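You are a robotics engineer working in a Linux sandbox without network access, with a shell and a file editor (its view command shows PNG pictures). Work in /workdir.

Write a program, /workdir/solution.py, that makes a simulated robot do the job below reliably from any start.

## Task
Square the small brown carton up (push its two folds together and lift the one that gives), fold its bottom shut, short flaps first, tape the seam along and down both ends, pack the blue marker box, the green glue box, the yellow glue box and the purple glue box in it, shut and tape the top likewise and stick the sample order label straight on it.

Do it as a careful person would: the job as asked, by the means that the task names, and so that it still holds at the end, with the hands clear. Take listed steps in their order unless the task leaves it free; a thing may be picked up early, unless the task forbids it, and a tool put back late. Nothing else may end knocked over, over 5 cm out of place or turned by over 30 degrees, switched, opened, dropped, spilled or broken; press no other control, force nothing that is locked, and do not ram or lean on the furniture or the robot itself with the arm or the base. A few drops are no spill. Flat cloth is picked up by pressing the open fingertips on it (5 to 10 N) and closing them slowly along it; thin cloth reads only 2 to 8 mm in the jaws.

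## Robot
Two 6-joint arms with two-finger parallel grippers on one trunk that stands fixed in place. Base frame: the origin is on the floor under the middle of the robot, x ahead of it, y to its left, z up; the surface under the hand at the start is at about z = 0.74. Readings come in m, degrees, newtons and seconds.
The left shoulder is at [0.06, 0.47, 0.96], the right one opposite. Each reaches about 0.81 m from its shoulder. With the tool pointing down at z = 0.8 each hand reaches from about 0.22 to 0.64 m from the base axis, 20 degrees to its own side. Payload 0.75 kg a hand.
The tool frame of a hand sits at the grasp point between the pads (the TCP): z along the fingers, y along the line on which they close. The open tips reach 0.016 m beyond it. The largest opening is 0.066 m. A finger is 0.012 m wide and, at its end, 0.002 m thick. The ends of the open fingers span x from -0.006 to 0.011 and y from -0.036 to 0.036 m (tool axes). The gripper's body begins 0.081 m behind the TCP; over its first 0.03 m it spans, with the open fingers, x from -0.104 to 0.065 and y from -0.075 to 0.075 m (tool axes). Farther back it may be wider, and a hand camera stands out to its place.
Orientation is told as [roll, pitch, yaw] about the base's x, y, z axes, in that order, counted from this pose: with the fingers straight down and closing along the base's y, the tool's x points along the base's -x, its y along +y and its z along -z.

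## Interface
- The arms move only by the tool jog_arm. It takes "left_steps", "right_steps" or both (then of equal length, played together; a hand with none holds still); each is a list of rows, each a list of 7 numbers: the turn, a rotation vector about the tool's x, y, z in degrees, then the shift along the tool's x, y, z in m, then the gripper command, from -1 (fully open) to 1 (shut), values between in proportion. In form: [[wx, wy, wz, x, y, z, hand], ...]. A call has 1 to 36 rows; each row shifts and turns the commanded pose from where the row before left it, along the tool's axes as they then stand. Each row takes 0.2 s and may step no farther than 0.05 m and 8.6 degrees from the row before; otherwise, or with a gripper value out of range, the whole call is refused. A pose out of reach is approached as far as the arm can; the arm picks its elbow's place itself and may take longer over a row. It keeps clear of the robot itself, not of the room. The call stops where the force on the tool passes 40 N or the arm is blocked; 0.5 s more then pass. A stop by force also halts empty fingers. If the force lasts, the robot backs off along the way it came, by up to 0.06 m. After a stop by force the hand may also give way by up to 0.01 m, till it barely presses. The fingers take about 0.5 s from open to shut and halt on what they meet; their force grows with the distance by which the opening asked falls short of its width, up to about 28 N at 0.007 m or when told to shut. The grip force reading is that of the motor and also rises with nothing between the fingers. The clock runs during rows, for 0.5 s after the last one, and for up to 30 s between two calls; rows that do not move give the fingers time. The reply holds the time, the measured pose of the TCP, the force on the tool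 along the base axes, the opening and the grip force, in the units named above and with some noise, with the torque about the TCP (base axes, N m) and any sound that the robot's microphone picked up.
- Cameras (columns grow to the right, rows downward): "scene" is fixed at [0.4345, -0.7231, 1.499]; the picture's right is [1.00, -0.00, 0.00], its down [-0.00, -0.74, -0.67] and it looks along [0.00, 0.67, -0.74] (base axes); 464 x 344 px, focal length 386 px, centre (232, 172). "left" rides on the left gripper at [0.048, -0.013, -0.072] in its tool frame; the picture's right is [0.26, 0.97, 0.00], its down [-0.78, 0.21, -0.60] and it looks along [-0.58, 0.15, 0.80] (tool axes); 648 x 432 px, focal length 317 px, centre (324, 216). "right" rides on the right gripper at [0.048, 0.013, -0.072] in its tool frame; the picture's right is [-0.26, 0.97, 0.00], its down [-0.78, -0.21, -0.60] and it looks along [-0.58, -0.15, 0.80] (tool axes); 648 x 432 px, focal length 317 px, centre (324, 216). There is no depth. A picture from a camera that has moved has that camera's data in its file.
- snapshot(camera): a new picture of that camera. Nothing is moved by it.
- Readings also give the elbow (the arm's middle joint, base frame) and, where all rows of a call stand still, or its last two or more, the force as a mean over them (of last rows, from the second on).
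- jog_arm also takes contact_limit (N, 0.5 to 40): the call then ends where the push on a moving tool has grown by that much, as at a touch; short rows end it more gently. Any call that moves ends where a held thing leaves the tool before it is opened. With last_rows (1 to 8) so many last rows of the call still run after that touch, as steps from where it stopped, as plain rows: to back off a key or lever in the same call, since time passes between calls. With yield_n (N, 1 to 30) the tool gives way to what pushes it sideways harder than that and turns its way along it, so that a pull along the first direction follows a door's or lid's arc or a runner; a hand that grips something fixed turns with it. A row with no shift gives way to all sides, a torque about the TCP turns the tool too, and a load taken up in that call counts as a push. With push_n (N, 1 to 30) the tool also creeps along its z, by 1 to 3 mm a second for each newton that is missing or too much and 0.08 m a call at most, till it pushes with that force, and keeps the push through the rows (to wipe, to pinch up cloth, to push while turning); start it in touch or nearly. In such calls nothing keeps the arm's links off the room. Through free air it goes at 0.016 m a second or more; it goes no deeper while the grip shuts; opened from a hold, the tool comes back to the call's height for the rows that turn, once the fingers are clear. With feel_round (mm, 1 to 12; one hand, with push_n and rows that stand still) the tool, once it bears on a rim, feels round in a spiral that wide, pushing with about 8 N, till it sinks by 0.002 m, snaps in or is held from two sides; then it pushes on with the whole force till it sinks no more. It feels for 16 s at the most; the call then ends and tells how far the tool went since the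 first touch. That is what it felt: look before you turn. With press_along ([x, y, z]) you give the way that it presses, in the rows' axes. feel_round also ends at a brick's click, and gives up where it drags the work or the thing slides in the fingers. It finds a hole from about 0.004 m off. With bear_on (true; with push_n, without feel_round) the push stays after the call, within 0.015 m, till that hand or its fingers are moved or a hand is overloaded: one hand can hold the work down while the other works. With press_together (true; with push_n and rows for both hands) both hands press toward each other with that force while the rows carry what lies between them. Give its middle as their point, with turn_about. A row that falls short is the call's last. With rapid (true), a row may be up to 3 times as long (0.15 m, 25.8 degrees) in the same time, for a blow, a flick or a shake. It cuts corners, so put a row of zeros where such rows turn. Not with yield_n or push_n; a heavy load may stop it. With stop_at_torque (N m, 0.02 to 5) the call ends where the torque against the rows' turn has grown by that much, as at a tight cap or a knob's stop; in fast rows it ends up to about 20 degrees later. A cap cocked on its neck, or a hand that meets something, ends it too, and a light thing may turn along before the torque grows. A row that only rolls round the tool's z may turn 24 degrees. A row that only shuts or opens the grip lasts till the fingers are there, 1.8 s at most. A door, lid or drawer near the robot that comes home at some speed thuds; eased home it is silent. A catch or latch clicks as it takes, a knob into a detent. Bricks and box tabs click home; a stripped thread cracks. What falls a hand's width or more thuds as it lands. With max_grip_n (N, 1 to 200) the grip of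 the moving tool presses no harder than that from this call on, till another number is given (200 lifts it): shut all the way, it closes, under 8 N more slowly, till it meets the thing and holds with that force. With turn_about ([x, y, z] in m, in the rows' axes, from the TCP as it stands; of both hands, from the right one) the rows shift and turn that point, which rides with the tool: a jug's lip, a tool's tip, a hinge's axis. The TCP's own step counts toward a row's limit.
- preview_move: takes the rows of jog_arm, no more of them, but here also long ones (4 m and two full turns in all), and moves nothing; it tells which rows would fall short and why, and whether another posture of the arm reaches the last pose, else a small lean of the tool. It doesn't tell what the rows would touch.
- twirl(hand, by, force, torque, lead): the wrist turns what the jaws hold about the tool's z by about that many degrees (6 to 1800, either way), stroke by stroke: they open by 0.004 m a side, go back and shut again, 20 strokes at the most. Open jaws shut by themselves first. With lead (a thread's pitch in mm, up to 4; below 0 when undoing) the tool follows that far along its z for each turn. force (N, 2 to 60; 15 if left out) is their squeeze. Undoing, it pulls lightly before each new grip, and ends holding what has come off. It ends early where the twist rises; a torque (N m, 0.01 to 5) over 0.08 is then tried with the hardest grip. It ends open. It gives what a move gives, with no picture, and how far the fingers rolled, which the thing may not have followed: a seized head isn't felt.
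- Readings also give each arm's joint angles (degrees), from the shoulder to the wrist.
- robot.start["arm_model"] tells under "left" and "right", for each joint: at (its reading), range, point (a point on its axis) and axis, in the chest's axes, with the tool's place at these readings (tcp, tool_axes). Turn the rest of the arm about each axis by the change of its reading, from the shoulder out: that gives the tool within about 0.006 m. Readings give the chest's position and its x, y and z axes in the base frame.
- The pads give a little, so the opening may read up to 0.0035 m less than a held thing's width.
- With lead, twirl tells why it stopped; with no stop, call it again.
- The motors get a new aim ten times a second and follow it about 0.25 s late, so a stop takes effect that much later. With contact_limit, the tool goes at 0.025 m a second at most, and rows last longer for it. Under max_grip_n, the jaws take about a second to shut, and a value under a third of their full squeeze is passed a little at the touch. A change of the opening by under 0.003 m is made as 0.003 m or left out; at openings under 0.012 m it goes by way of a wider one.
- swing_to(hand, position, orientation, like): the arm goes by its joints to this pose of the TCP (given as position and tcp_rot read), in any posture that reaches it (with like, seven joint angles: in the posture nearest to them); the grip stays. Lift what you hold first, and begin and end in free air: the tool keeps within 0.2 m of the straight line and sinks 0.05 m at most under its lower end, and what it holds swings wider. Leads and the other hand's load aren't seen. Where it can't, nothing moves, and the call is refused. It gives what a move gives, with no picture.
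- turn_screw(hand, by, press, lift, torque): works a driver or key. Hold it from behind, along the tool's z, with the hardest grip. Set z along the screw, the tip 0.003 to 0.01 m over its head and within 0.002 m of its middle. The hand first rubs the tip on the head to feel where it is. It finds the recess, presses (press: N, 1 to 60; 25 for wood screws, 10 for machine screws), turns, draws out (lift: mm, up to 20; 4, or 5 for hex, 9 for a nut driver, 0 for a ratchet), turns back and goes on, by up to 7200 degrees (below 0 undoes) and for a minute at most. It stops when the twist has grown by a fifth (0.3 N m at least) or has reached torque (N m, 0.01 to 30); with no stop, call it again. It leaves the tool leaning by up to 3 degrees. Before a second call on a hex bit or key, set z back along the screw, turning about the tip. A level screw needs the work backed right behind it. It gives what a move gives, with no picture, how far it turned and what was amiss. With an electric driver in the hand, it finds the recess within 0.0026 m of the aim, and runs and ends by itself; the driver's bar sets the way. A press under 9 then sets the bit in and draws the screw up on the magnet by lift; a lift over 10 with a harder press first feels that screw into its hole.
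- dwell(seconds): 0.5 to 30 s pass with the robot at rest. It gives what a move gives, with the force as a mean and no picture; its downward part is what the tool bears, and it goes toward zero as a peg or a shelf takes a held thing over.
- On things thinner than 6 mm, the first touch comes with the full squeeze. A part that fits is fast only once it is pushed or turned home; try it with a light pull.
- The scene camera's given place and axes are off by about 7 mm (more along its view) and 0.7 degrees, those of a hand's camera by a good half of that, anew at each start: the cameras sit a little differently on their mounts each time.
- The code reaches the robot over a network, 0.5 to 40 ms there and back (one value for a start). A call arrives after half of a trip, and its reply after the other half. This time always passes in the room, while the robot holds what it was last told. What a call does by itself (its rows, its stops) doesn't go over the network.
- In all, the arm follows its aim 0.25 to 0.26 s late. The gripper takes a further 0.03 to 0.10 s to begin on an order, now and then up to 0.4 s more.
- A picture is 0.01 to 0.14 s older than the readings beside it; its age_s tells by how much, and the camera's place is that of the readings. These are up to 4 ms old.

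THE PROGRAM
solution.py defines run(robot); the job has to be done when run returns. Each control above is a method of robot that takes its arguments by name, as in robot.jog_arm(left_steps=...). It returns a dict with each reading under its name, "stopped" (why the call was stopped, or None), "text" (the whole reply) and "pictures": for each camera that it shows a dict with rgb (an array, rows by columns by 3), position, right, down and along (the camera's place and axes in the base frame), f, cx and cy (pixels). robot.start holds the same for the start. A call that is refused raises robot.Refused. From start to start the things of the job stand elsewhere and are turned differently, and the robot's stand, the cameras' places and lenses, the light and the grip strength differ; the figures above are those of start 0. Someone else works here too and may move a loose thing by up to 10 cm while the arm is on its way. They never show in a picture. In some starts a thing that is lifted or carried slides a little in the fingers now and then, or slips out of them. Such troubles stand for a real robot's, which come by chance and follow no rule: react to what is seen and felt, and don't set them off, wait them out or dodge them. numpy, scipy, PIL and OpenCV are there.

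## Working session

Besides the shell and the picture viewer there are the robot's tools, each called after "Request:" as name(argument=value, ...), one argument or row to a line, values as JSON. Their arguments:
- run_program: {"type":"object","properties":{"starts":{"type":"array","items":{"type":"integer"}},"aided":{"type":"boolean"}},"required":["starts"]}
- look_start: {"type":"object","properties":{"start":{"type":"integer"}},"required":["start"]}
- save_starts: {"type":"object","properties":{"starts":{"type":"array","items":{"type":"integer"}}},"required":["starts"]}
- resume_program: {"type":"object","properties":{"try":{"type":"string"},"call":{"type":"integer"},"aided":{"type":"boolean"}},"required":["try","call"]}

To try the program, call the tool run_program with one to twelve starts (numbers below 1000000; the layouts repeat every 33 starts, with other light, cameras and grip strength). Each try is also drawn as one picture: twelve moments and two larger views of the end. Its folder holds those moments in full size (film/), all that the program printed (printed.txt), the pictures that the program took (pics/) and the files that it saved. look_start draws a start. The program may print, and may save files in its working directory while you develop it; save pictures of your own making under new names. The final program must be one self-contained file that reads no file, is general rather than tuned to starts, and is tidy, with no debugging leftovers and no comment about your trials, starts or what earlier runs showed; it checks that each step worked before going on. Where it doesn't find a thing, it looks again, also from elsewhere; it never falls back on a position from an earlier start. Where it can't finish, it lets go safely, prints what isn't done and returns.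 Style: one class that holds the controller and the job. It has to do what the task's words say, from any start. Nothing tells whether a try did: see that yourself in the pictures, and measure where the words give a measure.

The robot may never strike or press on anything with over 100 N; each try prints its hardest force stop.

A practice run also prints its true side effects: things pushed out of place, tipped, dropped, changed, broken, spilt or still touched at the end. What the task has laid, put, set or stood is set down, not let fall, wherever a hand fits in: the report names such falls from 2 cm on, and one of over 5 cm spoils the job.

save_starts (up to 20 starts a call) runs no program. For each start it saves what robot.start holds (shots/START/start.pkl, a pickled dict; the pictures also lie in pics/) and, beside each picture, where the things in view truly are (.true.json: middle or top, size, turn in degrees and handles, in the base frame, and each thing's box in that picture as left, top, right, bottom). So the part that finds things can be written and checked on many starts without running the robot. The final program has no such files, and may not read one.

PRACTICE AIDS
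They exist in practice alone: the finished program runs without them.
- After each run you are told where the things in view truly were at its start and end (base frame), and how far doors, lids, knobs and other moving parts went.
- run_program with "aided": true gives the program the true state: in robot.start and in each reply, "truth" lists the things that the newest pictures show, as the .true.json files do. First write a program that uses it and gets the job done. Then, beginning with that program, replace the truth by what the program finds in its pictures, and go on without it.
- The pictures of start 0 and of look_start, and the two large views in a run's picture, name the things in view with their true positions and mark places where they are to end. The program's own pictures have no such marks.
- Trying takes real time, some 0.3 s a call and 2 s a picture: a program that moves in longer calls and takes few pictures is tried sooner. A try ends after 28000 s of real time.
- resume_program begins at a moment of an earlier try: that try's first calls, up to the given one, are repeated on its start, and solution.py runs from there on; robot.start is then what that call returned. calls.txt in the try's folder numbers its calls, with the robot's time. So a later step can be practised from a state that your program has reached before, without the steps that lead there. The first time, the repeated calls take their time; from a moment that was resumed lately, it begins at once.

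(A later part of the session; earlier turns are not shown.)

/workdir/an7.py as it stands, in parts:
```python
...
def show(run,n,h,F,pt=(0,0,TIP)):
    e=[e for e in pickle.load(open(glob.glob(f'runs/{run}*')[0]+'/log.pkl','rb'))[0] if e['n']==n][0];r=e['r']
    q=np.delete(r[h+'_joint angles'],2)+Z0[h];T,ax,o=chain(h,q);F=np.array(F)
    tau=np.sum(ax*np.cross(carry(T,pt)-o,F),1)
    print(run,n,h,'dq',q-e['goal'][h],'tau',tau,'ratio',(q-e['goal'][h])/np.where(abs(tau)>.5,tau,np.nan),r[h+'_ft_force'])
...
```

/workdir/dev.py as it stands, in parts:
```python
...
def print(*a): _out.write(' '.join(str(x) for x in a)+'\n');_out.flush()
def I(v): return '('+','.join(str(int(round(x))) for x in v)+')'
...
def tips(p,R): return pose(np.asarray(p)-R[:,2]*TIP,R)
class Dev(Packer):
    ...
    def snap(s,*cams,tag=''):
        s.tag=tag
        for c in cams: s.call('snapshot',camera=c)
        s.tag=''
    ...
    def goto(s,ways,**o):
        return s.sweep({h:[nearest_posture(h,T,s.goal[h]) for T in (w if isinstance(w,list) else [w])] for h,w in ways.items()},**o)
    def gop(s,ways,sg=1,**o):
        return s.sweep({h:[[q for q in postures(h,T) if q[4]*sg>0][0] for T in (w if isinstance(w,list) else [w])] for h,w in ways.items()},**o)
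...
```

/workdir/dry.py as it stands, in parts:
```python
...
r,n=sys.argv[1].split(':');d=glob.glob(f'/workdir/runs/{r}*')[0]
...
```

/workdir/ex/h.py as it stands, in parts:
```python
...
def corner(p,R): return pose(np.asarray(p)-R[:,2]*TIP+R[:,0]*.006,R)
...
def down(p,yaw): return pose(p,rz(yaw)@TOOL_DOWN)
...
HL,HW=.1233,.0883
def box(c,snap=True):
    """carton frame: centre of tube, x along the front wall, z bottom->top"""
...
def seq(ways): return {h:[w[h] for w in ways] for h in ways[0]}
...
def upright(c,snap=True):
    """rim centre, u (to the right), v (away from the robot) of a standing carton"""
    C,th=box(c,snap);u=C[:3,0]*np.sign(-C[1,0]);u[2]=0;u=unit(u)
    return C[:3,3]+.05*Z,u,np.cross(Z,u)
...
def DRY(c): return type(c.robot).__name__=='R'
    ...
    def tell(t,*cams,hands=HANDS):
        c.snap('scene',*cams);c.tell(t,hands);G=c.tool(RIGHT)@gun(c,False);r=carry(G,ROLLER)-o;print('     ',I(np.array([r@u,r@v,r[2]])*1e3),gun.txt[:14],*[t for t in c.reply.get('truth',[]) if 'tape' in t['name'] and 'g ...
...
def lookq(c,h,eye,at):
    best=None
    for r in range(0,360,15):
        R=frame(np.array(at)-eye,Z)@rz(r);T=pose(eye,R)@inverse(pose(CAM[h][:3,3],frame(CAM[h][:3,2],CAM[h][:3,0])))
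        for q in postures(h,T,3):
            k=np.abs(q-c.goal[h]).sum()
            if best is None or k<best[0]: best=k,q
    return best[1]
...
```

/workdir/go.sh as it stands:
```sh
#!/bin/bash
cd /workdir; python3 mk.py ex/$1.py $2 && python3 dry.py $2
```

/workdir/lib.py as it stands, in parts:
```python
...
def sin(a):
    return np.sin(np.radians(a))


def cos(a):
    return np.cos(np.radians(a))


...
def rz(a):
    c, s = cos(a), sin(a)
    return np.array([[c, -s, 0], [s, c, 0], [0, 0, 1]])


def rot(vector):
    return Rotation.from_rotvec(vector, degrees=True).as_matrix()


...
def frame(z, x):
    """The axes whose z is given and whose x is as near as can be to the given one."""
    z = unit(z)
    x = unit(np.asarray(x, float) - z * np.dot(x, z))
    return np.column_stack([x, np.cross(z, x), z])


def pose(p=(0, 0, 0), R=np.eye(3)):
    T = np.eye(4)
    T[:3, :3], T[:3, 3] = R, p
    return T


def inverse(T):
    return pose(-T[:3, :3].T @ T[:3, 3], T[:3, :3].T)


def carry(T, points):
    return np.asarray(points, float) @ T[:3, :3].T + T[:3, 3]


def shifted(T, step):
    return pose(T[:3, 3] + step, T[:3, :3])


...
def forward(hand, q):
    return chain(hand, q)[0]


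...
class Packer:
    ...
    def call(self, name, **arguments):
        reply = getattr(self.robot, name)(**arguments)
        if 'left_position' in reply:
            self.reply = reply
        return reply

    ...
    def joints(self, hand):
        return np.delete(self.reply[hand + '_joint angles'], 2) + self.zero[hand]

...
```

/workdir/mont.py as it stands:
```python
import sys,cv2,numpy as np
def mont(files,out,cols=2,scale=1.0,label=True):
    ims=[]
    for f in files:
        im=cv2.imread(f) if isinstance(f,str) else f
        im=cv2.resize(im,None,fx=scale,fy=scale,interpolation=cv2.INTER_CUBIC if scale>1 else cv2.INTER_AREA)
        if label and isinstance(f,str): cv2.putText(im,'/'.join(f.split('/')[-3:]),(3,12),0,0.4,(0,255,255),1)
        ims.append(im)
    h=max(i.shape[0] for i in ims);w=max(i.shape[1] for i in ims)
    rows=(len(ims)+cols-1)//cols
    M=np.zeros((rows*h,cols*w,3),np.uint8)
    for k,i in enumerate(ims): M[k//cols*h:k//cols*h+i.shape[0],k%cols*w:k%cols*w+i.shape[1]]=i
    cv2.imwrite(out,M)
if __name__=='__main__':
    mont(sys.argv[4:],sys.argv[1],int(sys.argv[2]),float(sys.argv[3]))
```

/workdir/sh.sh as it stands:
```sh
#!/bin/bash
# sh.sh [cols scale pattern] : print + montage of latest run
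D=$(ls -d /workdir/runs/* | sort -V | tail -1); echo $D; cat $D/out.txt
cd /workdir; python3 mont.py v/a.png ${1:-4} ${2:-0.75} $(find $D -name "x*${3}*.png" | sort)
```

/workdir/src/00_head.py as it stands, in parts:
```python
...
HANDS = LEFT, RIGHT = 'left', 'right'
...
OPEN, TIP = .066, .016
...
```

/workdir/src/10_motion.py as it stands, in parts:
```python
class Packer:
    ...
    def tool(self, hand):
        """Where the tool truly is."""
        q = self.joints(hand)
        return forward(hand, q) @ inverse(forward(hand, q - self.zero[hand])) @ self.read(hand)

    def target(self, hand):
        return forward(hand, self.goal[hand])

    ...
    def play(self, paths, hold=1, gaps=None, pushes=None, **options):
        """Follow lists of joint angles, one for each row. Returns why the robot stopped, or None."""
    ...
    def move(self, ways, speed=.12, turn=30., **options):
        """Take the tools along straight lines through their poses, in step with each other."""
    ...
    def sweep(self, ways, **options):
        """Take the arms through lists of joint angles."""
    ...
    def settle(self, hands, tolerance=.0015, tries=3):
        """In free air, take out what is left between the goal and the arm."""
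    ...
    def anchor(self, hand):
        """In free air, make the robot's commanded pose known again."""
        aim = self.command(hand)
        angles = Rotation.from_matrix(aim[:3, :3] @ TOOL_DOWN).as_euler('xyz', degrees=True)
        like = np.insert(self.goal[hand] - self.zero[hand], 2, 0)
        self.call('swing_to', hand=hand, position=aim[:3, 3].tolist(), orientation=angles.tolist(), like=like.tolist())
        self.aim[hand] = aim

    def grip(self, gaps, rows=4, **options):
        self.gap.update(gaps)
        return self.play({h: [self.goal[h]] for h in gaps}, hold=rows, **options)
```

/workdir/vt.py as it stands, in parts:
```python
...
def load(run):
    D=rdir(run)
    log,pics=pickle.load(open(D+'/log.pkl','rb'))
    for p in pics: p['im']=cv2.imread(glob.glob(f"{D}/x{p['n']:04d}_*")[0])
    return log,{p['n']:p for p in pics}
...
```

```bash
cd /workdir
cat > ex/d5.py <<'EOF'
def job(c):
    c.anchor(LEFT);c.anchor(RIGHT)
    o,u,v=upright(c);p=o-.067*Z;off=.031
    def at(rho,over=.0,z=.02):
        hh=max((.137-off)*cos(rho),-(.0535+off)*cos(rho))+.1233*abs(sin(rho));m=np.array([p[0],p[1],.74+hh+z])
        R=rot(v*rho);x=R@-Z;g=np.interp(rho,[0,60,120,180],[7,0,0,-9])
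        return {LEFT:tips(m+v*(HW-over),tool(-v,81)),RIGHT:tips(m-v*(HW-over),frame(v*cos(g)+x*sin(g),-x))}
    P=at(0,-.04,0);c.gap={LEFT:0,RIGHT:OPEN}
    c.gop({h:[shifted(P[h],.15*Z),shifted(P[h],.05*Z)] for h in HANDS},sg=-1);c.move(P);c.move(at(0,-.006,0));c.settle(HANDS);c.snap('scene');c.tell('pre');print([I(c.goal[h]) for h in HANDS])
    c.move(at(0,.0,0),speed=.03);F=14
    c.play({h:[c.goal[h]]*5 for h in HANDS},pushes={LEFT:-F*v,RIGHT:F*v});c.snap('scene');c.tell('clamp')
    c.move(at(0),speed=.04);c.snap('scene');c.tell('lift')
    for aa in((15,30,45),(60,75,90),(105,120,135),(150,165,180)):
        c.move(seq([at(a) for a in aa]),speed=.08,turn=25);c.snap('scene');c.tell(f'roll {aa}');C,th=box(c,False);print('   ',I(C[:3,3]*1e3),C[:3,2],th)
    if C[2,2]<.9 and not DRY(c): return
    c.move(at(180,z=-.001),speed=.03);c.snap('scene');c.tell('down')
    c.play({h:[c.goal[h]]*4 for h in HANDS},pushes={LEFT:0*v,RIGHT:0*v})
    c.move(at(180,-.03,z=-.001),speed=.04);c.snap('scene');c.tell('free')
    c.move({h:shifted(at(180,-.05)[h],.2*Z) for h in HANDS});c.snap('scene')
    c.gap={h:OPEN for h in HANDS}
    c.gop({LEFT:down((.36,.3,1.1),0),RIGHT:down((.36,-.3,1.1),0)});c.snap('scene');c.tell('end')
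    for yaw in(0,90,180):
        c.goto({RIGHT:down((.36,-.12,1.06),yaw-90)})
        c.sweep({LEFT:[lookq(c,LEFT,np.array([.36,.25,1.19]),np.array([.36,-.12,1.19]))]});c.snap(LEFT,tag='hand')
EOF
./go.sh d5 047:156
```

```text
resume /workdir/runs/047_start26 156 snapshot
Traceback (most recent call last):
  File "solution.py", line 352, in run
    try: job(c)
         ~~~^^^
  File "/workdir/dry.py", line 26, in job
    def job(c): S['CC']=c;j(c)
                          ~^^^
  File "solution.py", line 482, in job
    c.gop({h:[shifted(P[h],.15*Z),shifted(P[h],.05*Z)] for h in HANDS},sg=-1);c.move(P);c.move(at(0,-.006,0));c.settle(HANDS);c.snap('scene');c.tell('pre');print([I(c.goal[h]) for h in HANDS])
                                                                              ~~~~~~^^^
  File "solution.py", line 256, in move
    raise Trouble(f'the {hand} arm cannot follow its way')
Trouble: the right arm cannot follow its way


last: []
```

```bash
cd /workdir; sed -i 's/frame(v\*cos(g)+x\*sin(g),-x))}/frame(v*cos(g)+x*sin(g),-x)@rz(12))}/' ex/d5.py; ./go.sh d5 047:156; grep -A1 pre /tmp/dry/out.txt
```

```text
resume /workdir/runs/047_start26 156 snapshot
dry ok
[163] pre L(436,111,849) e(0,0,0) F(2,-2,-1) g66| R(339,-87,848) e(0,0,0) F(0,0,-3) g50| B(347,-65,876) y-26 t90 BB90 FB91 LB105 LW88 RB99 
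['(21,55,79,-100,-87,47)', '(47,36,133,-18,-73,-165)']
```

Request:
resume_program(
  try="runs/047_start26",
  call=156,
  aided=true,
)

```text
start 26: the program ran to its end; ended at 317 s after 39 calls; force stops 0; side effects: none; picture: runs/057_start26/film.png
truly, at the start (base frame, m): small brown carton middle [0.478, -0.049, 0.742], turned -84.0 degrees; blue marker box middle [0.68, 0.209, 0.76], turned -24.0 degrees; small brown carton inside top [0.433, -0.054, 0.828], turned -84.0 degrees; green glue box middle [0.718, 0.331, 0.761], turned 36.0 degrees; yellow glue box middle [0.544, 0.165, 0.754], turned -94.0 degrees; purple glue box middle [0.562, 0.355, 0.754], turned -4.0 degrees; sample order label middle [0.636, -0.388, 0.815], turned -79.0 degrees; small brown carton left bottom flap middle [0.385, -0.024, 0.749], turned to 0.0 degrees (shut 90.0, open 0.0); small brown carton front bottom flap middle [0.385, -0.059, 0.742], turned to 0.0 degrees (shut 90.0, open 0.0); small brown carton back bottom flap middle [0.402, -0.228, 0.752], turned to 0.0 degrees (shut 90.0, open 0.0); small brown carton left wall middle [0.474, -0.015, 0.749], turned to 2.0 degrees (shut 90.0, open 0.0); small brown carton back wall middle [0.496, -0.218, 0.752], turned to 178.0 degrees (shut 90.0, open 0.0); small brown carton left top flap middle [0.564, -0.005, 0.749], turned to 0.0 degrees (shut 90.0, open 0.0); small brown carton front top flap middle [0.571, -0.04, 0.742], turned to 0.0 degrees (shut 90.0, open 0.0); small brown carton back top flap middle [0.589, -0.209, 0.752], turned to 0.0 degrees (shut 90.0, open 0.0)
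truly, at the end (base frame, m): small brown carton middle [0.353, -0.068, 0.792], turned 151.0 degrees; blue marker box middle [0.68, 0.209, 0.76], turned -24.0 degrees; green glue box middle [0.718, 0.331, 0.761], turned 36.0 degrees; yellow glue box middle [0.399, 0.435, 0.754], turned 119.0 degrees; purple glue box middle [0.562, 0.355, 0.754], turned -4.0 degrees; sample order label middle [0.636, -0.388, 0.815], turned -79.0 degrees; small brown carton front top flap middle [0.353, -0.068, 0.886], turned to -0.0 degrees (shut 90.0, open 0.0); small brown carton left top flap middle [0.498, -0.049, 0.882], turned to 0.0 degrees (shut 90.0, open 0.0); small brown carton right top flap middle [0.285, 0.067, 0.882], turned to 1.0 degrees (shut 90.0, open 0.0); small brown carton back top flap middle [0.43, 0.087, 0.886], turned to 0.7 degrees (shut 90.0, open 0.0); small brown carton left wall middle [0.498, -0.049, 0.792], turned to 87.7 degrees (shut 90.0, open 0.0); small brown carton front bottom flap middle [0.373, -0.03, 0.742], turned to 90.6 degrees (shut 90.0, open 0.0); small brown carton left bottom flap middle [0.461, -0.03, 0.755], turned to 102.8 degrees (shut 90.0, open 0.0); small brown carton right wall middle [0.284, 0.068, 0.792], turned to 87.7 degrees (shut 90.0, open 0.0); small brown carton back wall middle [0.43, 0.087, 0.792], turned to 92.3 degrees (shut 90.0, open 0.0); small brown carton right bottom flap middle [0.323, 0.049, 0.752], turned to 98.6 degrees (shut 90.0, open 0.0)
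truly, parts that move: small brown carton left bottom flap turns from 90 (shut) to 0 (open) degrees: 0 at the start, 0 to 105.1 on the way, 102.8 at the end; small brown carton front bottom flap turns from 90 (shut) to 0 (open) degrees: 0 at the start, 0 to 90.6 on the way, 90.6 at the end; small brown carton back bottom flap turns from 90 (shut) to 0 (open) degrees: 0 at the start, 0 to 90.5 on the way, 90.5 at the end; small brown carton left wall turns from 90 (shut) to 0 (open) degrees: 2 at the start, 2 to 87.7 on the way, 87.7 at the end; small brown carton back wall turns from 90 (shut) to 0 (open) degrees: 178 at the start, 92.3 to 178 on the way, 92.3 at the end; small brown carton left top flap turns from 90 (shut) to 0 (open) degrees: 0 at the start, 0 to 0 on the way, 0 at the end; small brown carton front top flap turns from 90 (shut) to 0 (open) degrees: 0 at the start, 0 to 1.1 on the way, -0 at the end; small brown carton back top flap turns from 90 (shut) to 0 (open) degrees: 0 at the start, -0.3 to 0.7 on the way, 0.7 at the end
```

```bash
cd /workdir; ./sh.sh 4 0.6 scene
```

```text
/workdir/runs/057_start26
[164] pre L(437,110,848) e(1,-1,0) F(1,-1,-3) g0| R(339,-87,847) e(0,0,-1) F(-2,0,-3) g66| B(347,-65,876) y-26 t90 BB90 FB91 LB105 LW88 RB99 
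['(21,55,79,-100,-87,47)', '(47,36,133,-18,-73,-165)']
[167] clamp L(437,109,849) e(4,3,0) F(10,13,-4) g0| R(340,-80,849) e(-2,2,1) F(-10,-17,5) g66| B(344,-62,876) y-27 t90 BB90 FB91 LB105 LW88 RB99 
[169] lift L(436,109,865) e(3,3,-4) F(13,10,-5) g0| R(338,-80,865) e(-4,2,-3) F(-5,-10,-5) g66| B(343,-62,892) y-28 t90 BB90 FB91 LB105 LW88 RB99 
[171] roll (15, 30, 45) L(434,109,918) e(1,3,-7) F(10,10,-4) g0| R(342,-82,922) e(0,0,-1) F(-2,-10,-4) g66| B(364,-73,945) y-27 t91 BB90 FB91 LB105 LW88 RB99 
    (403,4,941) [-0.641  0.29  -0.711] 87.7
[173] roll (60, 75, 90) L(435,108,884) e(2,3,-2) F(2,16,-2) g0| R(342,-82,883) e(1,0,0) F(-10,-18,4) g66| B(375,-79,890) y30 t89 BB90 FB91 LW88 RB99 
    (414,-1,888) [-0.898  0.439 -0.01 ] 87.7
[175] roll (105, 120, 135) L(434,109,902) e(0,3,-7) F(3,13,0) g0| R(341,-81,904) e(-1,0,-3) F(-3,-10,-5) g66| B(369,-77,889) y153 t90 FB91 LW88 RB99 
    (406,2,887) [-0.633  0.322  0.704] 87.7
[177] roll (150, 165, 180) L(435,107,848) e(2,2,1) F(2,15,1) g0| R(339,-81,845) e(-3,0,-2) F(-10,-16,3) g66| B(352,-67,816) y152 t88 FB91 LB103 LW88 RB99 
    (390,11,819) [-0.02 -0.02  1.  ] 87.7
[179] down L(435,107,827) e(2,1,1) F(2,14,2) g0| R(340,-82,823) e(-2,0,-3) F(-8,-12,2) g66| B(353,-67,795) y152 t88 FB91 LB103 LW88 RB99 
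[182] free L(447,133,826) e(1,0,0) F(-6,2,3) g0| R(327,-109,824) e(-2,0,-2) F(1,3,-5) g66| B(353,-68,792) y151 t90 FB91 LB103 LW88 RB99 
[186] end L(360,301,1099) e(0,1,-1) F(4,-1,1) g66| R(360,-300,1099) e(0,0,-1) F(-4,-2,-2) g66| B(353,-68,792) y151 t90 FB91 LW88 RB99 
```

View /workdir/v/a.png

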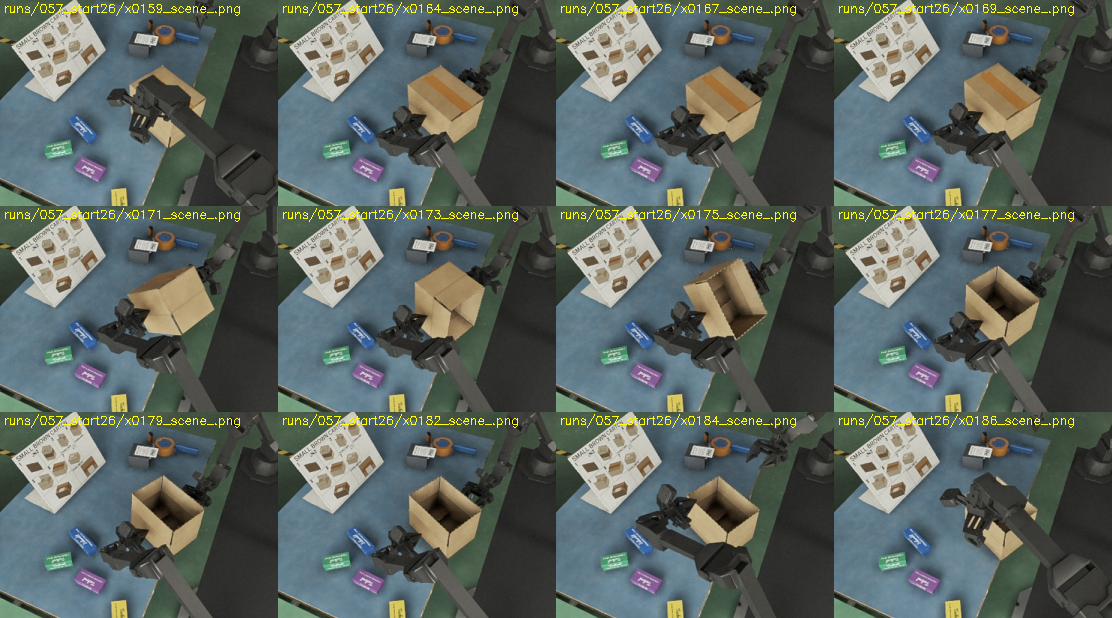

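```bash
cd /workdir
cat > an8.py <<'EOF'
from lib import *
import pickle,glob
d='runs/057_start26';log,pics=pickle.load(open(d+'/log.pkl','rb'))
Z0={LEFT:np.array([1.2,.65,-.64,-4.02,.79,.34]),RIGHT:np.array([.92,.75,-.53,-2.2,-.06,2.63])}
out=[]
for p in pics:
    if p['tag']!='hand': continue
    im=cv2.imread(glob.glob(d+f"/x{p['n']:04d}*")[0]);r=p['r'];cam=p['cam']
    q={h:np.delete(r[h+'_joint angles'],2) for h in HANDS}
    C=pose(cam['position'],np.c_[cam['right'],cam['down'],cam['along']])
    C=forward(LEFT,q[LEFT]+Z0[LEFT])@inverse(forward(LEFT,q[LEFT]))@C@pose([-.0041,.0073,.0084])
    T=forward(RIGHT,q[RIGHT]+Z0[RIGHT]);M=inverse(C)@T
    ax=X if abs(M[0,0])+abs(M[1,0])>abs(M[0,1])+abs(M[1,1]) else Y
    a,b=np.meshgrid(np.arange(-.14,.14,.0006),np.arange(-.28,.04,.0006))
    P=carry(M,a[...,None]*ax+b[...,None]*Z);uv=(P[...,:2]/P[...,2:]*cam['f']+[cam['cx'],cam['cy']]-.5).astype('f')
    o=cv2.remap(im,uv[...,0],uv[...,1],1);o=(255*(o/255.)**.55).astype('u1')
    for k in np.arange(-.12,.13,.02): x=int((k+.14)/.0006);o[::4,x]=(0,0,255);cv2.putText(o,str(round(k*100)),(x-8,12),0,.35,(0,255,255))
    for k in np.arange(-.26,.04,.02): y=int((k+.28)/.0006);o[y,::4]=(0,0,255);cv2.putText(o,str(round(k*100)),(0,y),0,.35,(0,255,255))
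    out.append(o);print(ax,M[:3,3])
cv2.imwrite('v/a.png',np.hstack(out))
EOF
python3 an8.py
```

```text
[0. 1. 0.] [ 0.09035265 -0.09851468  0.36327018]
[1. 0. 0.] [ 0.09037068 -0.10003372  0.36271523]
[0. 1. 0.] [ 0.09116954 -0.1015313   0.36225843]
```

View /workdir/v/a.png

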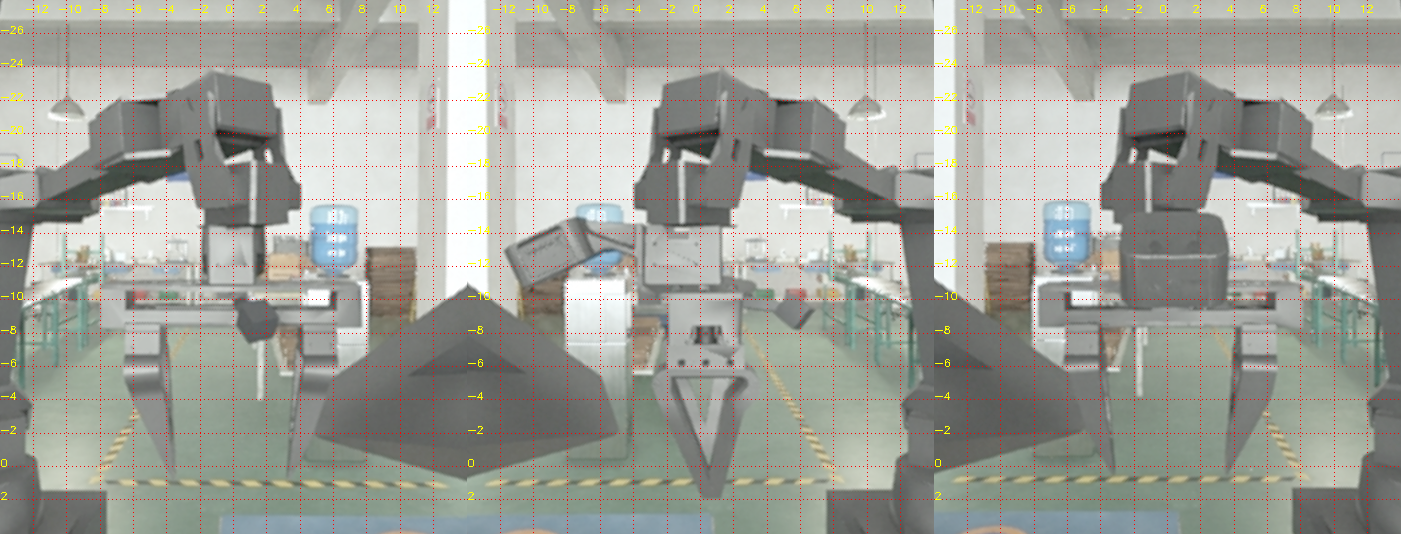

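```bash
cd /workdir
python3 - <<'EOF'
import json,glob
for f in glob.glob('/workdir/shots/26/pics/*scene*.true.json'):
    for t in json.load(open(f))['things']:
        if 'label' in t['name'] or 'gun' in t['name'] or 'blue m' in t['name'] or 'left top' in t['name'] or 'front top' in t['name']: print(t)
EOF
cat > ex/d8.py <<'EOF'
def job(c):
    c.snap('scene');t=c.T['sample order label'];p=np.array(t['centre']);print(t)
    for eye in([-.2,.0,.12],[-.1,.16,.04],[-.05,0,.22]):
        c.sweep({RIGHT:[lookq(c,RIGHT,p+eye,p)]});c.snap(RIGHT)
EOF
./go.sh d8 047:156
```

```text
{'name': 'blue marker box', 'centre': [0.68, 0.209, 0.76], 'size': [0.14, 0.04, 0.04], 'yaw': -24.0, 'tilt': 0, 'foot_top_z': [0.74, 0.78], 'box': [115, 190, 162, 241]}
{'name': 'sample order label', 'centre': [0.636, -0.388, 0.815], 'size': [0.076, 0.114, 0.0], 'yaw': -79.0, 'tilt': 0, 'foot_top_z': [0.814, 0.816], 'box': [224, 56, 264, 76]}
{'name': 'small brown carton left top flap', 'centre': [0.564, -0.005, 0.749], 'handles': [[0.598, -0.002, 0.749]], 'moves': 'turns', 'axis': [-0.1, 0.99, -0.03], 'pivot': [0.521, -0.01, 0.749], 'now': 0.0, 'shut_open': [90.0, 0.0], 'box': [190, 147, 239, 200]}
{'name': 'small brown carton front top flap', 'centre': [0.571, -0.04, 0.742], 'handles': [[0.606, -0.036, 0.742]], 'moves': 'turns', 'axis': [0.1, -0.99, 0.0], 'pivot': [0.528, -0.044, 0.742], 'now': 0.0, 'shut_open': [90.0, 0.0], 'box': [189, 146, 237, 200]}
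resume /workdir/runs/047_start26 156 snapshot
dry ok
```

Request:
resume_program(
  try="runs/047_start26",
  call=156,
  aided=true,
)

```text
start 26: the program ran to its end; ended at 269 s after 7 calls; force stops 0; side effects: none; picture: runs/058_start26/film.png
truly, at the start (base frame, m): small brown carton middle [0.478, -0.049, 0.742], turned -84.0 degrees; blue marker box middle [0.68, 0.209, 0.76], turned -24.0 degrees; small brown carton inside top [0.433, -0.054, 0.828], turned -84.0 degrees; green glue box middle [0.718, 0.331, 0.761], turned 36.0 degrees; yellow glue box middle [0.544, 0.165, 0.754], turned -94.0 degrees; purple glue box middle [0.562, 0.355, 0.754], turned -4.0 degrees; sample order label middle [0.636, -0.388, 0.815], turned -79.0 degrees; small brown carton left bottom flap middle [0.385, -0.024, 0.749], turned to 0.0 degrees (shut 90.0, open 0.0); small brown carton front bottom flap middle [0.385, -0.059, 0.742], turned to 0.0 degrees (shut 90.0, open 0.0); small brown carton back bottom flap middle [0.402, -0.228, 0.752], turned to 0.0 degrees (shut 90.0, open 0.0); small brown carton left wall middle [0.474, -0.015, 0.749], turned to 2.0 degrees (shut 90.0, open 0.0); small brown carton back wall middle [0.496, -0.218, 0.752], turned to 178.0 degrees (shut 90.0, open 0.0); small brown carton left top flap middle [0.564, -0.005, 0.749], turned to 0.0 degrees (shut 90.0, open 0.0); small brown carton front top flap middle [0.571, -0.04, 0.742], turned to 0.0 degrees (shut 90.0, open 0.0); small brown carton back top flap middle [0.589, -0.209, 0.752], turned to 0.0 degrees (shut 90.0, open 0.0)
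truly, at the end (base frame, m): blue marker box middle [0.68, 0.209, 0.76], turned -24.0 degrees; green glue box middle [0.718, 0.331, 0.761], turned 36.0 degrees; yellow glue box middle [0.399, 0.435, 0.754], turned 119.0 degrees; purple glue box middle [0.562, 0.355, 0.754], turned -4.0 degrees; sample order label middle [0.636, -0.388, 0.815], turned -79.0 degrees; label feeder middle [0.661, -0.383, 0.777], turned -79.0 degrees; blue tape gun middle [0.545, -0.531, 0.769], turned 2.0 degrees; small brown carton back wall middle [0.428, 0.089, 0.876], turned to 92.3 degrees (shut 90.0, open 0.0); small brown carton back bottom flap middle [0.41, 0.05, 0.927], turned to 90.5 degrees (shut 90.0, open 0.0); small brown carton left bottom flap middle [0.315, 0.045, 0.912], turned to 105.1 degrees (shut 90.0, open 0.0); small brown carton left wall middle [0.278, 0.065, 0.876], turned to 87.7 degrees (shut 90.0, open 0.0); small brown carton front bottom flap middle [0.366, -0.026, 0.927], turned to 90.6 degrees (shut 90.0, open 0.0); small brown carton back top flap middle [0.428, 0.089, 0.783], turned to -0.3 degrees (shut 90.0, open 0.0); small brown carton right bottom flap middle [0.46, -0.021, 0.916], turned to 99.1 degrees (shut 90.0, open 0.0); small brown carton left top flap middle [0.278, 0.065, 0.787], turned to 0.0 degrees (shut 90.0, open 0.0)
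truly, parts that move: small brown carton left bottom flap turns from 90 (shut) to 0 (open) degrees: 0 at the start, 0 to 105.1 on the way, 105.1 at the end; small brown carton front bottom flap turns from 90 (shut) to 0 (open) degrees: 0 at the start, 0 to 90.6 on the way, 90.6 at the end; small brown carton back bottom flap turns from 90 (shut) to 0 (open) degrees: 0 at the start, 0 to 90.5 on the way, 90.5 at the end; small brown carton left wall turns from 90 (shut) to 0 (open) degrees: 2 at the start, 2 to 87.7 on the way, 87.7 at the end; small brown carton back wall turns from 90 (shut) to 0 (open) degrees: 178 at the start, 92.3 to 178 on the way, 92.3 at the end; small brown carton left top flap turns from 90 (shut) to 0 (open) degrees: 0 at the start, 0 to 0 on the way, 0 at the end; small brown carton front top flap turns from 90 (shut) to 0 (open) degrees: 0 at the start, 0 to 1.1 on the way, 1.1 at the end; small brown carton back top flap turns from 90 (shut) to 0 (open) degrees: 0 at the start, -0.3 to 0 on the way, -0.3 at the end
```

```bash
cd /workdir; ./sh.sh 3 0.8 right
```

```text
/workdir/runs/058_start26
{'name': 'sample order label', 'centre': [0.636, -0.388, 0.815], 'size': [0.076, 0.114, 0.0], 'yaw': -79.0, 'tilt': 0, 'foot_top_z': [0.814, 0.816]}
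```

View /workdir/v/a.png

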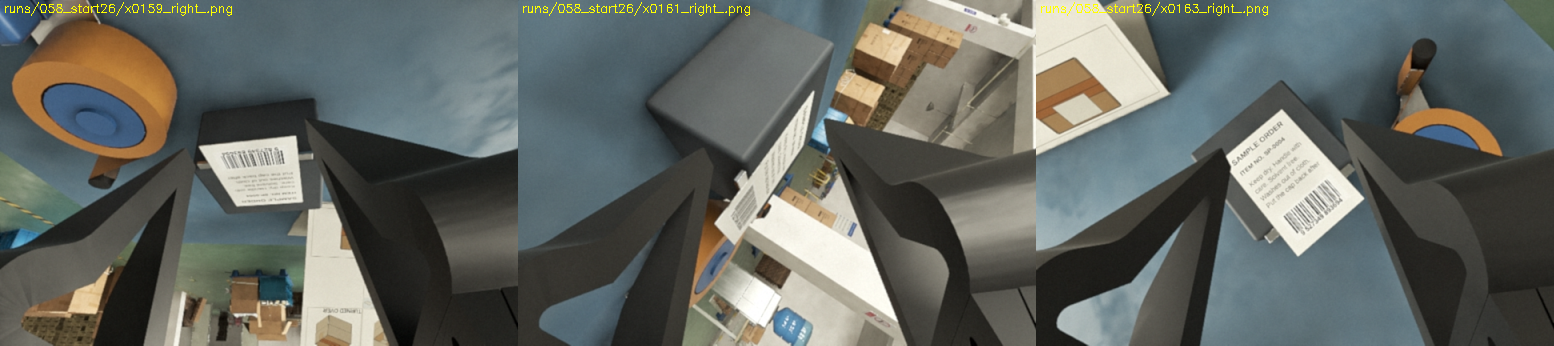

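```bash
cd /workdir; cat > ex/d8.py <<'EOF'
def job(c):
    c.anchor(LEFT);c.anchor(RIGHT)
    c.snap('scene');t=c.T['sample order label'];p=np.array(t['centre']);d=rz(t['yaw'])@Y;s=np.cross(Z,d)
    def at(x,z,g=15): return tips(p+d*x+Z*z,frame(d*cos(g)-Z*sin(g),-s))
    def tell(tag):
        c.snap('scene',LEFT);c.tell(tag,[RIGHT]);t=c.T['sample order label'];print('   ',I(np.array(t['centre'])*1e3),t['size'],t['yaw'],t['tilt'],t['foot_top_z'],c.reply['right_grasp_force'])
    c.gap[RIGHT]=.024
    c.sweep({LEFT:[lookq(c,LEFT,np.array([.52,-.02,1.0]),p-.05*d)]})
    c.goto({RIGHT:[at(-.1,.15),at(-.08,.04)]});c.move({RIGHT:at(-.07,0)});c.settle([RIGHT]);c.move({RIGHT:at(-.042,0)},speed=.04);c.settle([RIGHT]);tell('at');print(I(c.goal[RIGHT]))
    c.grip({RIGHT:0},rows=5,max_grip_n=200);tell('grip')
    for x,z in((-.05,.01),(-.06,.03),(-.07,.06),(-.09,.1)):
        c.move({RIGHT:at(x,z)},speed=.03);tell(f'peel {x} {z}')
    c.move({RIGHT:at(-.09,.14,45)},speed=.06);tell('tilted')
EOF
./go.sh d8 047:156
```

```text
resume /workdir/runs/047_start26 156 snapshot
Traceback (most recent call last):
  File "solution.py", line 352, in run
    try: job(c)
         ~~~^^^
  File "/workdir/dry.py", line 26, in job
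    def job(c): S['CC']=c;j(c)
                          ~^^^
  File "solution.py", line 486, in job
    c.move({RIGHT:at(-.09,.14,45)},speed=.06);tell('tilted')
    ~~~~~~^^^^^^^^^^^^^^^^^^^^^^^^^^^^^^^^^^^
  File "solution.py", line 256, in move
    raise Trouble(f'the {hand} arm cannot follow its way')
Trouble: the right arm cannot follow its way


last: ['[181] peel -0.09 0.1 R(532,-408,919) e(0,0,0) F(0,0,-3) g50| B(347,-65,876) y-26']
```

```bash
cd /workdir; sed -i 's/c.move({RIGHT:at(-.09,.14,45)},speed=.06)/c.goto({RIGHT:at(-.09,.14,45)})/' ex/d8.py; ./go.sh d8 047:156
```

```text
resume /workdir/runs/047_start26 156 snapshot
dry ok
```

Request:
resume_program(
  try="runs/047_start26",
  call=156,
  aided=true,
)

```text
start 26: the program ran to its end; ended at 308 s after 35 calls; force stops 0; side effects: sample label is still touched; sample carton back bottom is still touched; picture: runs/059_start26/film.png
truly, at the start (base frame, m): small brown carton middle [0.478, -0.049, 0.742], turned -84.0 degrees; blue marker box middle [0.68, 0.209, 0.76], turned -24.0 degrees; small brown carton inside top [0.433, -0.054, 0.828], turned -84.0 degrees; green glue box middle [0.718, 0.331, 0.761], turned 36.0 degrees; yellow glue box middle [0.544, 0.165, 0.754], turned -94.0 degrees; purple glue box middle [0.562, 0.355, 0.754], turned -4.0 degrees; sample order label middle [0.636, -0.388, 0.815], turned -79.0 degrees; small brown carton left bottom flap middle [0.385, -0.024, 0.749], turned to 0.0 degrees (shut 90.0, open 0.0); small brown carton front bottom flap middle [0.385, -0.059, 0.742], turned to 0.0 degrees (shut 90.0, open 0.0); small brown carton back bottom flap middle [0.402, -0.228, 0.752], turned to 0.0 degrees (shut 90.0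, open 0.0); small brown carton left wall middle [0.474, -0.015, 0.749], turned to 2.0 degrees (shut 90.0, open 0.0); small brown carton back wall middle [0.496, -0.218, 0.752], turned to 178.0 degrees (shut 90.0, open 0.0); small brown carton left top flap middle [0.564, -0.005, 0.749], turned to 0.0 degrees (shut 90.0, open 0.0); small brown carton front top flap middle [0.571, -0.04, 0.742], turned to 0.0 degrees (shut 90.0, open 0.0); small brown carton back top flap middle [0.589, -0.209, 0.752], turned to 0.0 degrees (shut 90.0, open 0.0)
truly, at the end (base frame, m): small brown carton middle [0.308, -0.113, 0.895], turned -31.0 degrees; blue marker box middle [0.68, 0.209, 0.76], turned -24.0 degrees; small brown carton inside top [0.36, -0.044, 0.939], turned -31.0 degrees; green glue box middle [0.718, 0.331, 0.761], turned 36.0 degrees; yellow glue box middle [0.399, 0.435, 0.754], turned 119.0 degrees; purple glue box middle [0.562, 0.355, 0.754], turned -4.0 degrees; sample order label middle [0.572, -0.406, 0.924], turned -80.0 degrees; small brown carton right bottom flap middle [0.43, -0.084, 0.92], turned to 99.1 degrees (shut 90.0, open 0.0); small brown carton right wall middle [0.459, -0.103, 0.873], turned to 87.7 degrees (shut 90.0, open 0.0); small brown carton back bottom flap middle [0.389, -0.01, 0.944], turned to 90.5 degrees (shut 90.0, open 0.0); small brown carton front bottom flap middle [0.338, -0.081, 0.945], turned to 90.5 degrees (shut 90.0, open 0.0); small brown carton back wall middle [0.404, 0.032, 0.895], turned to 92.3 degrees (shut 90.0, open 0.0); small brown carton right top flap middle [0.444, -0.094, 0.785], turned to 1.0 degrees (shut 90.0, open 0.0); label feeder middle [0.661, -0.383, 0.777], turned -79.0 degrees; blue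 tape gun middle [0.545, -0.531, 0.769], turned 2.0 degrees; small brown carton left bottom flap middle [0.293, -0.005, 0.944], turned to 105.0 degrees (shut 90.0, open 0.0)
truly, parts that move: small brown carton left bottom flap turns from 90 (shut) to 0 (open) degrees: 0 at the start, 0 to 105.1 on the way, 105 at the end; small brown carton front bottom flap turns from 90 (shut) to 0 (open) degrees: 0 at the start, 0 to 90.6 on the way, 90.5 at the end; small brown carton back bottom flap turns from 90 (shut) to 0 (open) degrees: 0 at the start, 0 to 90.5 on the way, 90.5 at the end; small brown carton left wall turns from 90 (shut) to 0 (open) degrees: 2 at the start, 2 to 87.7 on the way, 87.7 at the end; small brown carton back wall turns from 90 (shut) to 0 (open) degrees: 178 at the start, 92.3 to 178 on the way, 92.3 at the end; small brown carton left top flap turns from 90 (shut) to 0 (open) degrees: 0 at the start, 0 to 0 on the way, 0 at the end; small brown carton front top flap turns from 90 (shut) to 0 (open) degrees: 0 at the start, 0 to 5 on the way, 5 at the end; small brown carton back top flap turns from 90 (shut) to 0 (open) degrees: 0 at the start, -8.2 to 0 on the way, -8.2 at the end
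```

```bash
cd /workdir; ./sh.sh 4 0.55 left | cut -c1-150
```

```text
/workdir/runs/059_start26
[172] at R(579,-394,819) e(-1,4,0) F(-2,-1,-3) g24| B(308,-113,895) y-31 t90 BB90 FB91 LB105 RB99 
    (636,-388,815) [0.076, 0.114, 0.0] -79.0 0 [0.814, 0.816] 0.0
(6,39,122,174,56,92)
[175] grip R(580,-394,821) e(0,5,2) F(-4,-1,0) g0| B(308,-113,895) y-31 t90 BB90 FB91 LB105 RB99 
    (637,-387,820) [0.076, 0.114, 0.0] -79.0 1 [0.815, 0.826] 33.0
[178] peel -0.05 0.01 R(571,-397,828) e(-1,4,-1) F(3,1,-4) g0| B(308,-113,895) y-31 t90 BB90 FB91 LB105 RB99 
    (627,-390,823) [0.076, 0.114, 0.0] -79.0 8 [0.815, 0.832] 33.4
[181] peel -0.06 0.03 R(561,-399,847) e(-1,3,-2) F(3,1,-4) g0| B(308,-113,895) y-31 t90 BB90 FB91 LB105 RB99 
    (616,-393,833) [0.076, 0.114, 0.0] -79.0 21 [0.815, 0.852] 33.2
[184] peel -0.07 0.06 R(552,-403,878) e(0,2,-1) F(3,1,-6) g0| B(308,-113,895) y-31 t90 BB90 FB91 LB105 RB99 
    (603,-398,856) [0.076, 0.114, 0.0] -80.0 30 [0.831, 0.882] 33.0
[187] peel -0.09 0.1 R(533,-411,919) e(0,-3,-1) F(3,0,-4) g0| B(308,-113,895) y-31 t90 BB90 FB90 LB105 RB99 
    (583,-407,896) [0.076, 0.114, 0.0] -81.0 30 [0.871, 0.922] 33.0
[191] tilted R(539,-408,967) e(2,0,1) F(2,0,-2) g0| B(308,-113,895) y-31 t90 BB90 FB90 LB105 RB99 
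    (572,-406,924) [0.076, 0.114, 0.0] -80.0 55 [0.879, 0.97] 32.7
```

View /workdir/v/a.png

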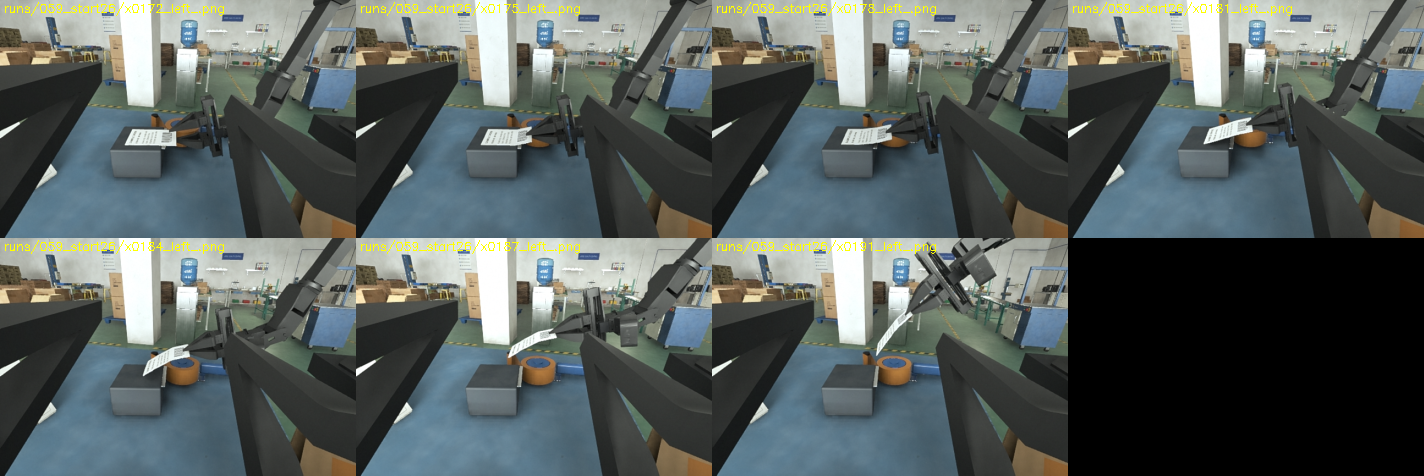

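```bash
cd /workdir; cat > ex/d8.py <<'EOF'
def job(c):
    c.anchor(LEFT);c.anchor(RIGHT)
    o,u,v=upright(c);o[2]=.9285;t=c.T['sample order label'];p=np.array(t['centre']);d=rz(t['yaw'])@Y;s=np.cross(Z,d)
    def at(x,z,g=15): return tips(p+d*x+Z*z,frame(d*cos(g)-Z*sin(g),-s))
    def tell(tag):
        c.snap('scene',LEFT);c.tell(tag);t=c.T['sample order label'];r=np.array(t['centre'])-o;print('   ',I(np.array([r@u,r@v,r[2]])*1e3),t['yaw'],t['tilt'],t['foot_top_z'])
    c.gap[RIGHT]=.024;m=o-.04*v
    def rub(s_,z,w=0): return corner(m+u*s_+Z*z+v*w,tool(-v,35))
    c.goto({RIGHT:[at(-.1,.15),at(-.08,.04)]});c.move({RIGHT:at(-.07,0)});c.settle([RIGHT]);c.move({RIGHT:at(-.042,0)},speed=.04);c.settle([RIGHT])
    c.grip({RIGHT:0},rows=5,max_grip_n=200)
    c.move({RIGHT:[at(-.05,.01),at(-.07,.06),at(-.09,.1)]},speed=.06)
    def on(a,g,r=.098): return tips(m+u*(.057-r*cos(a))+Z*r*sin(a),frame(u*cos(g)-Z*sin(g),-v))
    c.goto({RIGHT:[at(-.15,.27,25),shifted(on(38,25),.1*Z),shifted(on(38,25),.03*Z)]});print(I(c.goal[RIGHT]))
    c.gop({LEFT:[shifted(rub(.03,.12,.1),.05*Z),rub(.03,.06,.1)]});c.settle([RIGHT]);tell('above')
    c.move({RIGHT:on(38,25)},speed=.03);tell('touch')
    c.move({RIGHT:[on(28,28),on(18,35)]},speed=.03);tell('half')
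    c.move({RIGHT:[on(10,40),on(4,43)]},speed=.03);tell('low')
    c.gap[LEFT]=.03;c.move({LEFT:[rub(.03,.03),rub(.03,.001)]},speed=.05);c.play({LEFT:[c.goal[LEFT]]*3},pushes={LEFT:-8*Z});tell('pressed')
    c.grip({RIGHT:.008});tell('open')
    c.move({RIGHT:shifted(c.target(RIGHT),-.025*u+.004*Z)},speed=.03);tell('back')
    c.move({RIGHT:shifted(c.target(RIGHT),-.02*u+.06*Z-.1*v)},speed=.06);tell('away')
    c.move({LEFT:rub(-.035,.001)},speed=.04);tell('rub')
    c.move({LEFT:rub(-.035,.06,.1)},pushes={LEFT:0*Z});tell('end')
EOF
./go.sh d8 047:156; grep '^(' /tmp/dry/out.txt
```

```text
resume /workdir/runs/047_start26 156 snapshot
Traceback (most recent call last):
  File "solution.py", line 352, in run
    try: job(c)
         ~~~^^^
  File "/workdir/dry.py", line 26, in job
    def job(c): S['CC']=c;j(c)
                          ~^^^
  File "solution.py", line 487, in job
    c.gop({LEFT:[shifted(rub(.03,.12,.1),.05*Z),rub(.03,.06,.1)]});c.settle([RIGHT]);tell('above')
    ~~~~~^^^^^^^^^^^^^^^^^^^^^^^^^^^^^^^^^^^^^^^^^^^^^^^^^^^^^^^^^
  File "solution.py", line 349, in gop
    return s.sweep({h:[[q for q in postures(h,T) if q[4]*sg>0][0] for T in (w if isinstance(w,list) else [w])] for h,w in ways.items()},**o)
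                       ~~~~~~~~~~~~~~~~~~~~~~~~~~~~~~~~~~~~~~~^^^
IndexError: list index out of range


last: []
(78,45,49,-64,101,10)
```

```bash
cd /workdir; sed -i 's/tool(-v,35))/tool(-v,50))/; s/\[shifted(rub(.03,.12,.1),.05\*Z),rub(.03,.06,.1)\]/[rub(.03,.1,.16),rub(.03,.06,.1)]/' ex/d8.py; ./go.sh d8 047:156; grep '^(' /tmp/dry/out.txt
```

```text
resume /workdir/runs/047_start26 156 snapshot
dry ok
(78,45,49,-64,101,10)
```

Request:
resume_program(
  try="runs/047_start26",
  call=156,
  aided=true,
)

```text
start 26: the program ran to its end; ended at 331 s after 50 calls; force stops 0; side effects: none; picture: runs/060_start26/film.png
truly, at the start (base frame, m): small brown carton middle [0.478, -0.049, 0.742], turned -84.0 degrees; blue marker box middle [0.68, 0.209, 0.76], turned -24.0 degrees; small brown carton inside top [0.433, -0.054, 0.828], turned -84.0 degrees; green glue box middle [0.718, 0.331, 0.761], turned 36.0 degrees; yellow glue box middle [0.544, 0.165, 0.754], turned -94.0 degrees; purple glue box middle [0.562, 0.355, 0.754], turned -4.0 degrees; sample order label middle [0.636, -0.388, 0.815], turned -79.0 degrees; small brown carton left bottom flap middle [0.385, -0.024, 0.749], turned to 0.0 degrees (shut 90.0, open 0.0); small brown carton front bottom flap middle [0.385, -0.059, 0.742], turned to 0.0 degrees (shut 90.0, open 0.0); small brown carton back bottom flap middle [0.402, -0.228, 0.752], turned to 0.0 degrees (shut 90.0, open 0.0); small brown carton left wall middle [0.474, -0.015, 0.749], turned to 2.0 degrees (shut 90.0, open 0.0); small brown carton back wall middle [0.496, -0.218, 0.752], turned to 178.0 degrees (shut 90.0, open 0.0); small brown carton left top flap middle [0.564, -0.005, 0.749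], turned to 0.0 degrees (shut 90.0, open 0.0); small brown carton front top flap middle [0.571, -0.04, 0.742], turned to 0.0 degrees (shut 90.0, open 0.0); small brown carton back top flap middle [0.589, -0.209, 0.752], turned to 0.0 degrees (shut 90.0, open 0.0)
truly, at the end (base frame, m): small brown carton middle [0.349, -0.061, 0.876], turned -25.0 degrees; blue marker box middle [0.68, 0.209, 0.76], turned -24.0 degrees; small brown carton inside top [0.386, 0.018, 0.921], turned -25.0 degrees; green glue box middle [0.718, 0.331, 0.761], turned 36.0 degrees; yellow glue box middle [0.399, 0.435, 0.754], turned 119.0 degrees; purple glue box middle [0.562, 0.355, 0.754], turned -4.0 degrees; sample order label middle [0.371, -0.025, 0.929], turned -117.0 degrees; small brown carton back bottom flap middle [0.41, 0.054, 0.927], turned to 90.4 degrees (shut 90.0, open 0.0); small brown carton left bottom flap middle [0.315, 0.049, 0.912], turned to 105.1 degrees (shut 90.0, open 0.0); small brown carton back wall middle [0.429, 0.093, 0.876], turned to 92.3 degrees (shut 90.0, open 0.0); small brown carton front bottom flap middle [0.367, -0.022, 0.927], turned to 90.6 degrees (shut 90.0, open 0.0); small brown carton left wall middle [0.278, 0.068, 0.876], turned to 87.7 degrees (shut 90.0, open 0.0); small brown carton back top flap middle [0.428, 0.092, 0.783], turned to 1.9 degrees (shut 90.0, open 0.0); small brown carton left top flap middle [0.278, 0.068, 0.787], turned to 0.0 degrees (shut 90.0, open 0.0); small brown carton front top flap middle [0.348, -0.061, 0.783], turned to -0.7 degrees (shut 90.0, open 0.0)
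truly, parts that move: small brown carton left bottom flap turns from 90 (shut) to 0 (open) degrees: 0 at the start, 0 to 105.1 on the way, 105.1 at the end; small brown carton front bottom flap turns from 90 (shut) to 0 (open) degrees: 0 at the start, 0 to 90.6 on the way, 90.6 at the end; small brown carton back bottom flap turns from 90 (shut) to 0 (open) degrees: 0 at the start, 0 to 90.5 on the way, 90.4 at the end; small brown carton left wall turns from 90 (shut) to 0 (open) degrees: 2 at the start, 2 to 87.7 on the way, 87.7 at the end; small brown carton back wall turns from 90 (shut) to 0 (open) degrees: 178 at the start, 92.3 to 178 on the way, 92.3 at the end; small brown carton left top flap turns from 90 (shut) to 0 (open) degrees: 0 at the start, 0 to 0 on the way, 0 at the end; small brown carton front top flap turns from 90 (shut) to 0 (open) degrees: 0 at the start, -0.7 to 1.1 on the way, -0.7 at the end; small brown carton back top flap turns from 90 (shut) to 0 (open) degrees: 0 at the start, -0.4 to 1.9 on the way, 1.9 at the end
```

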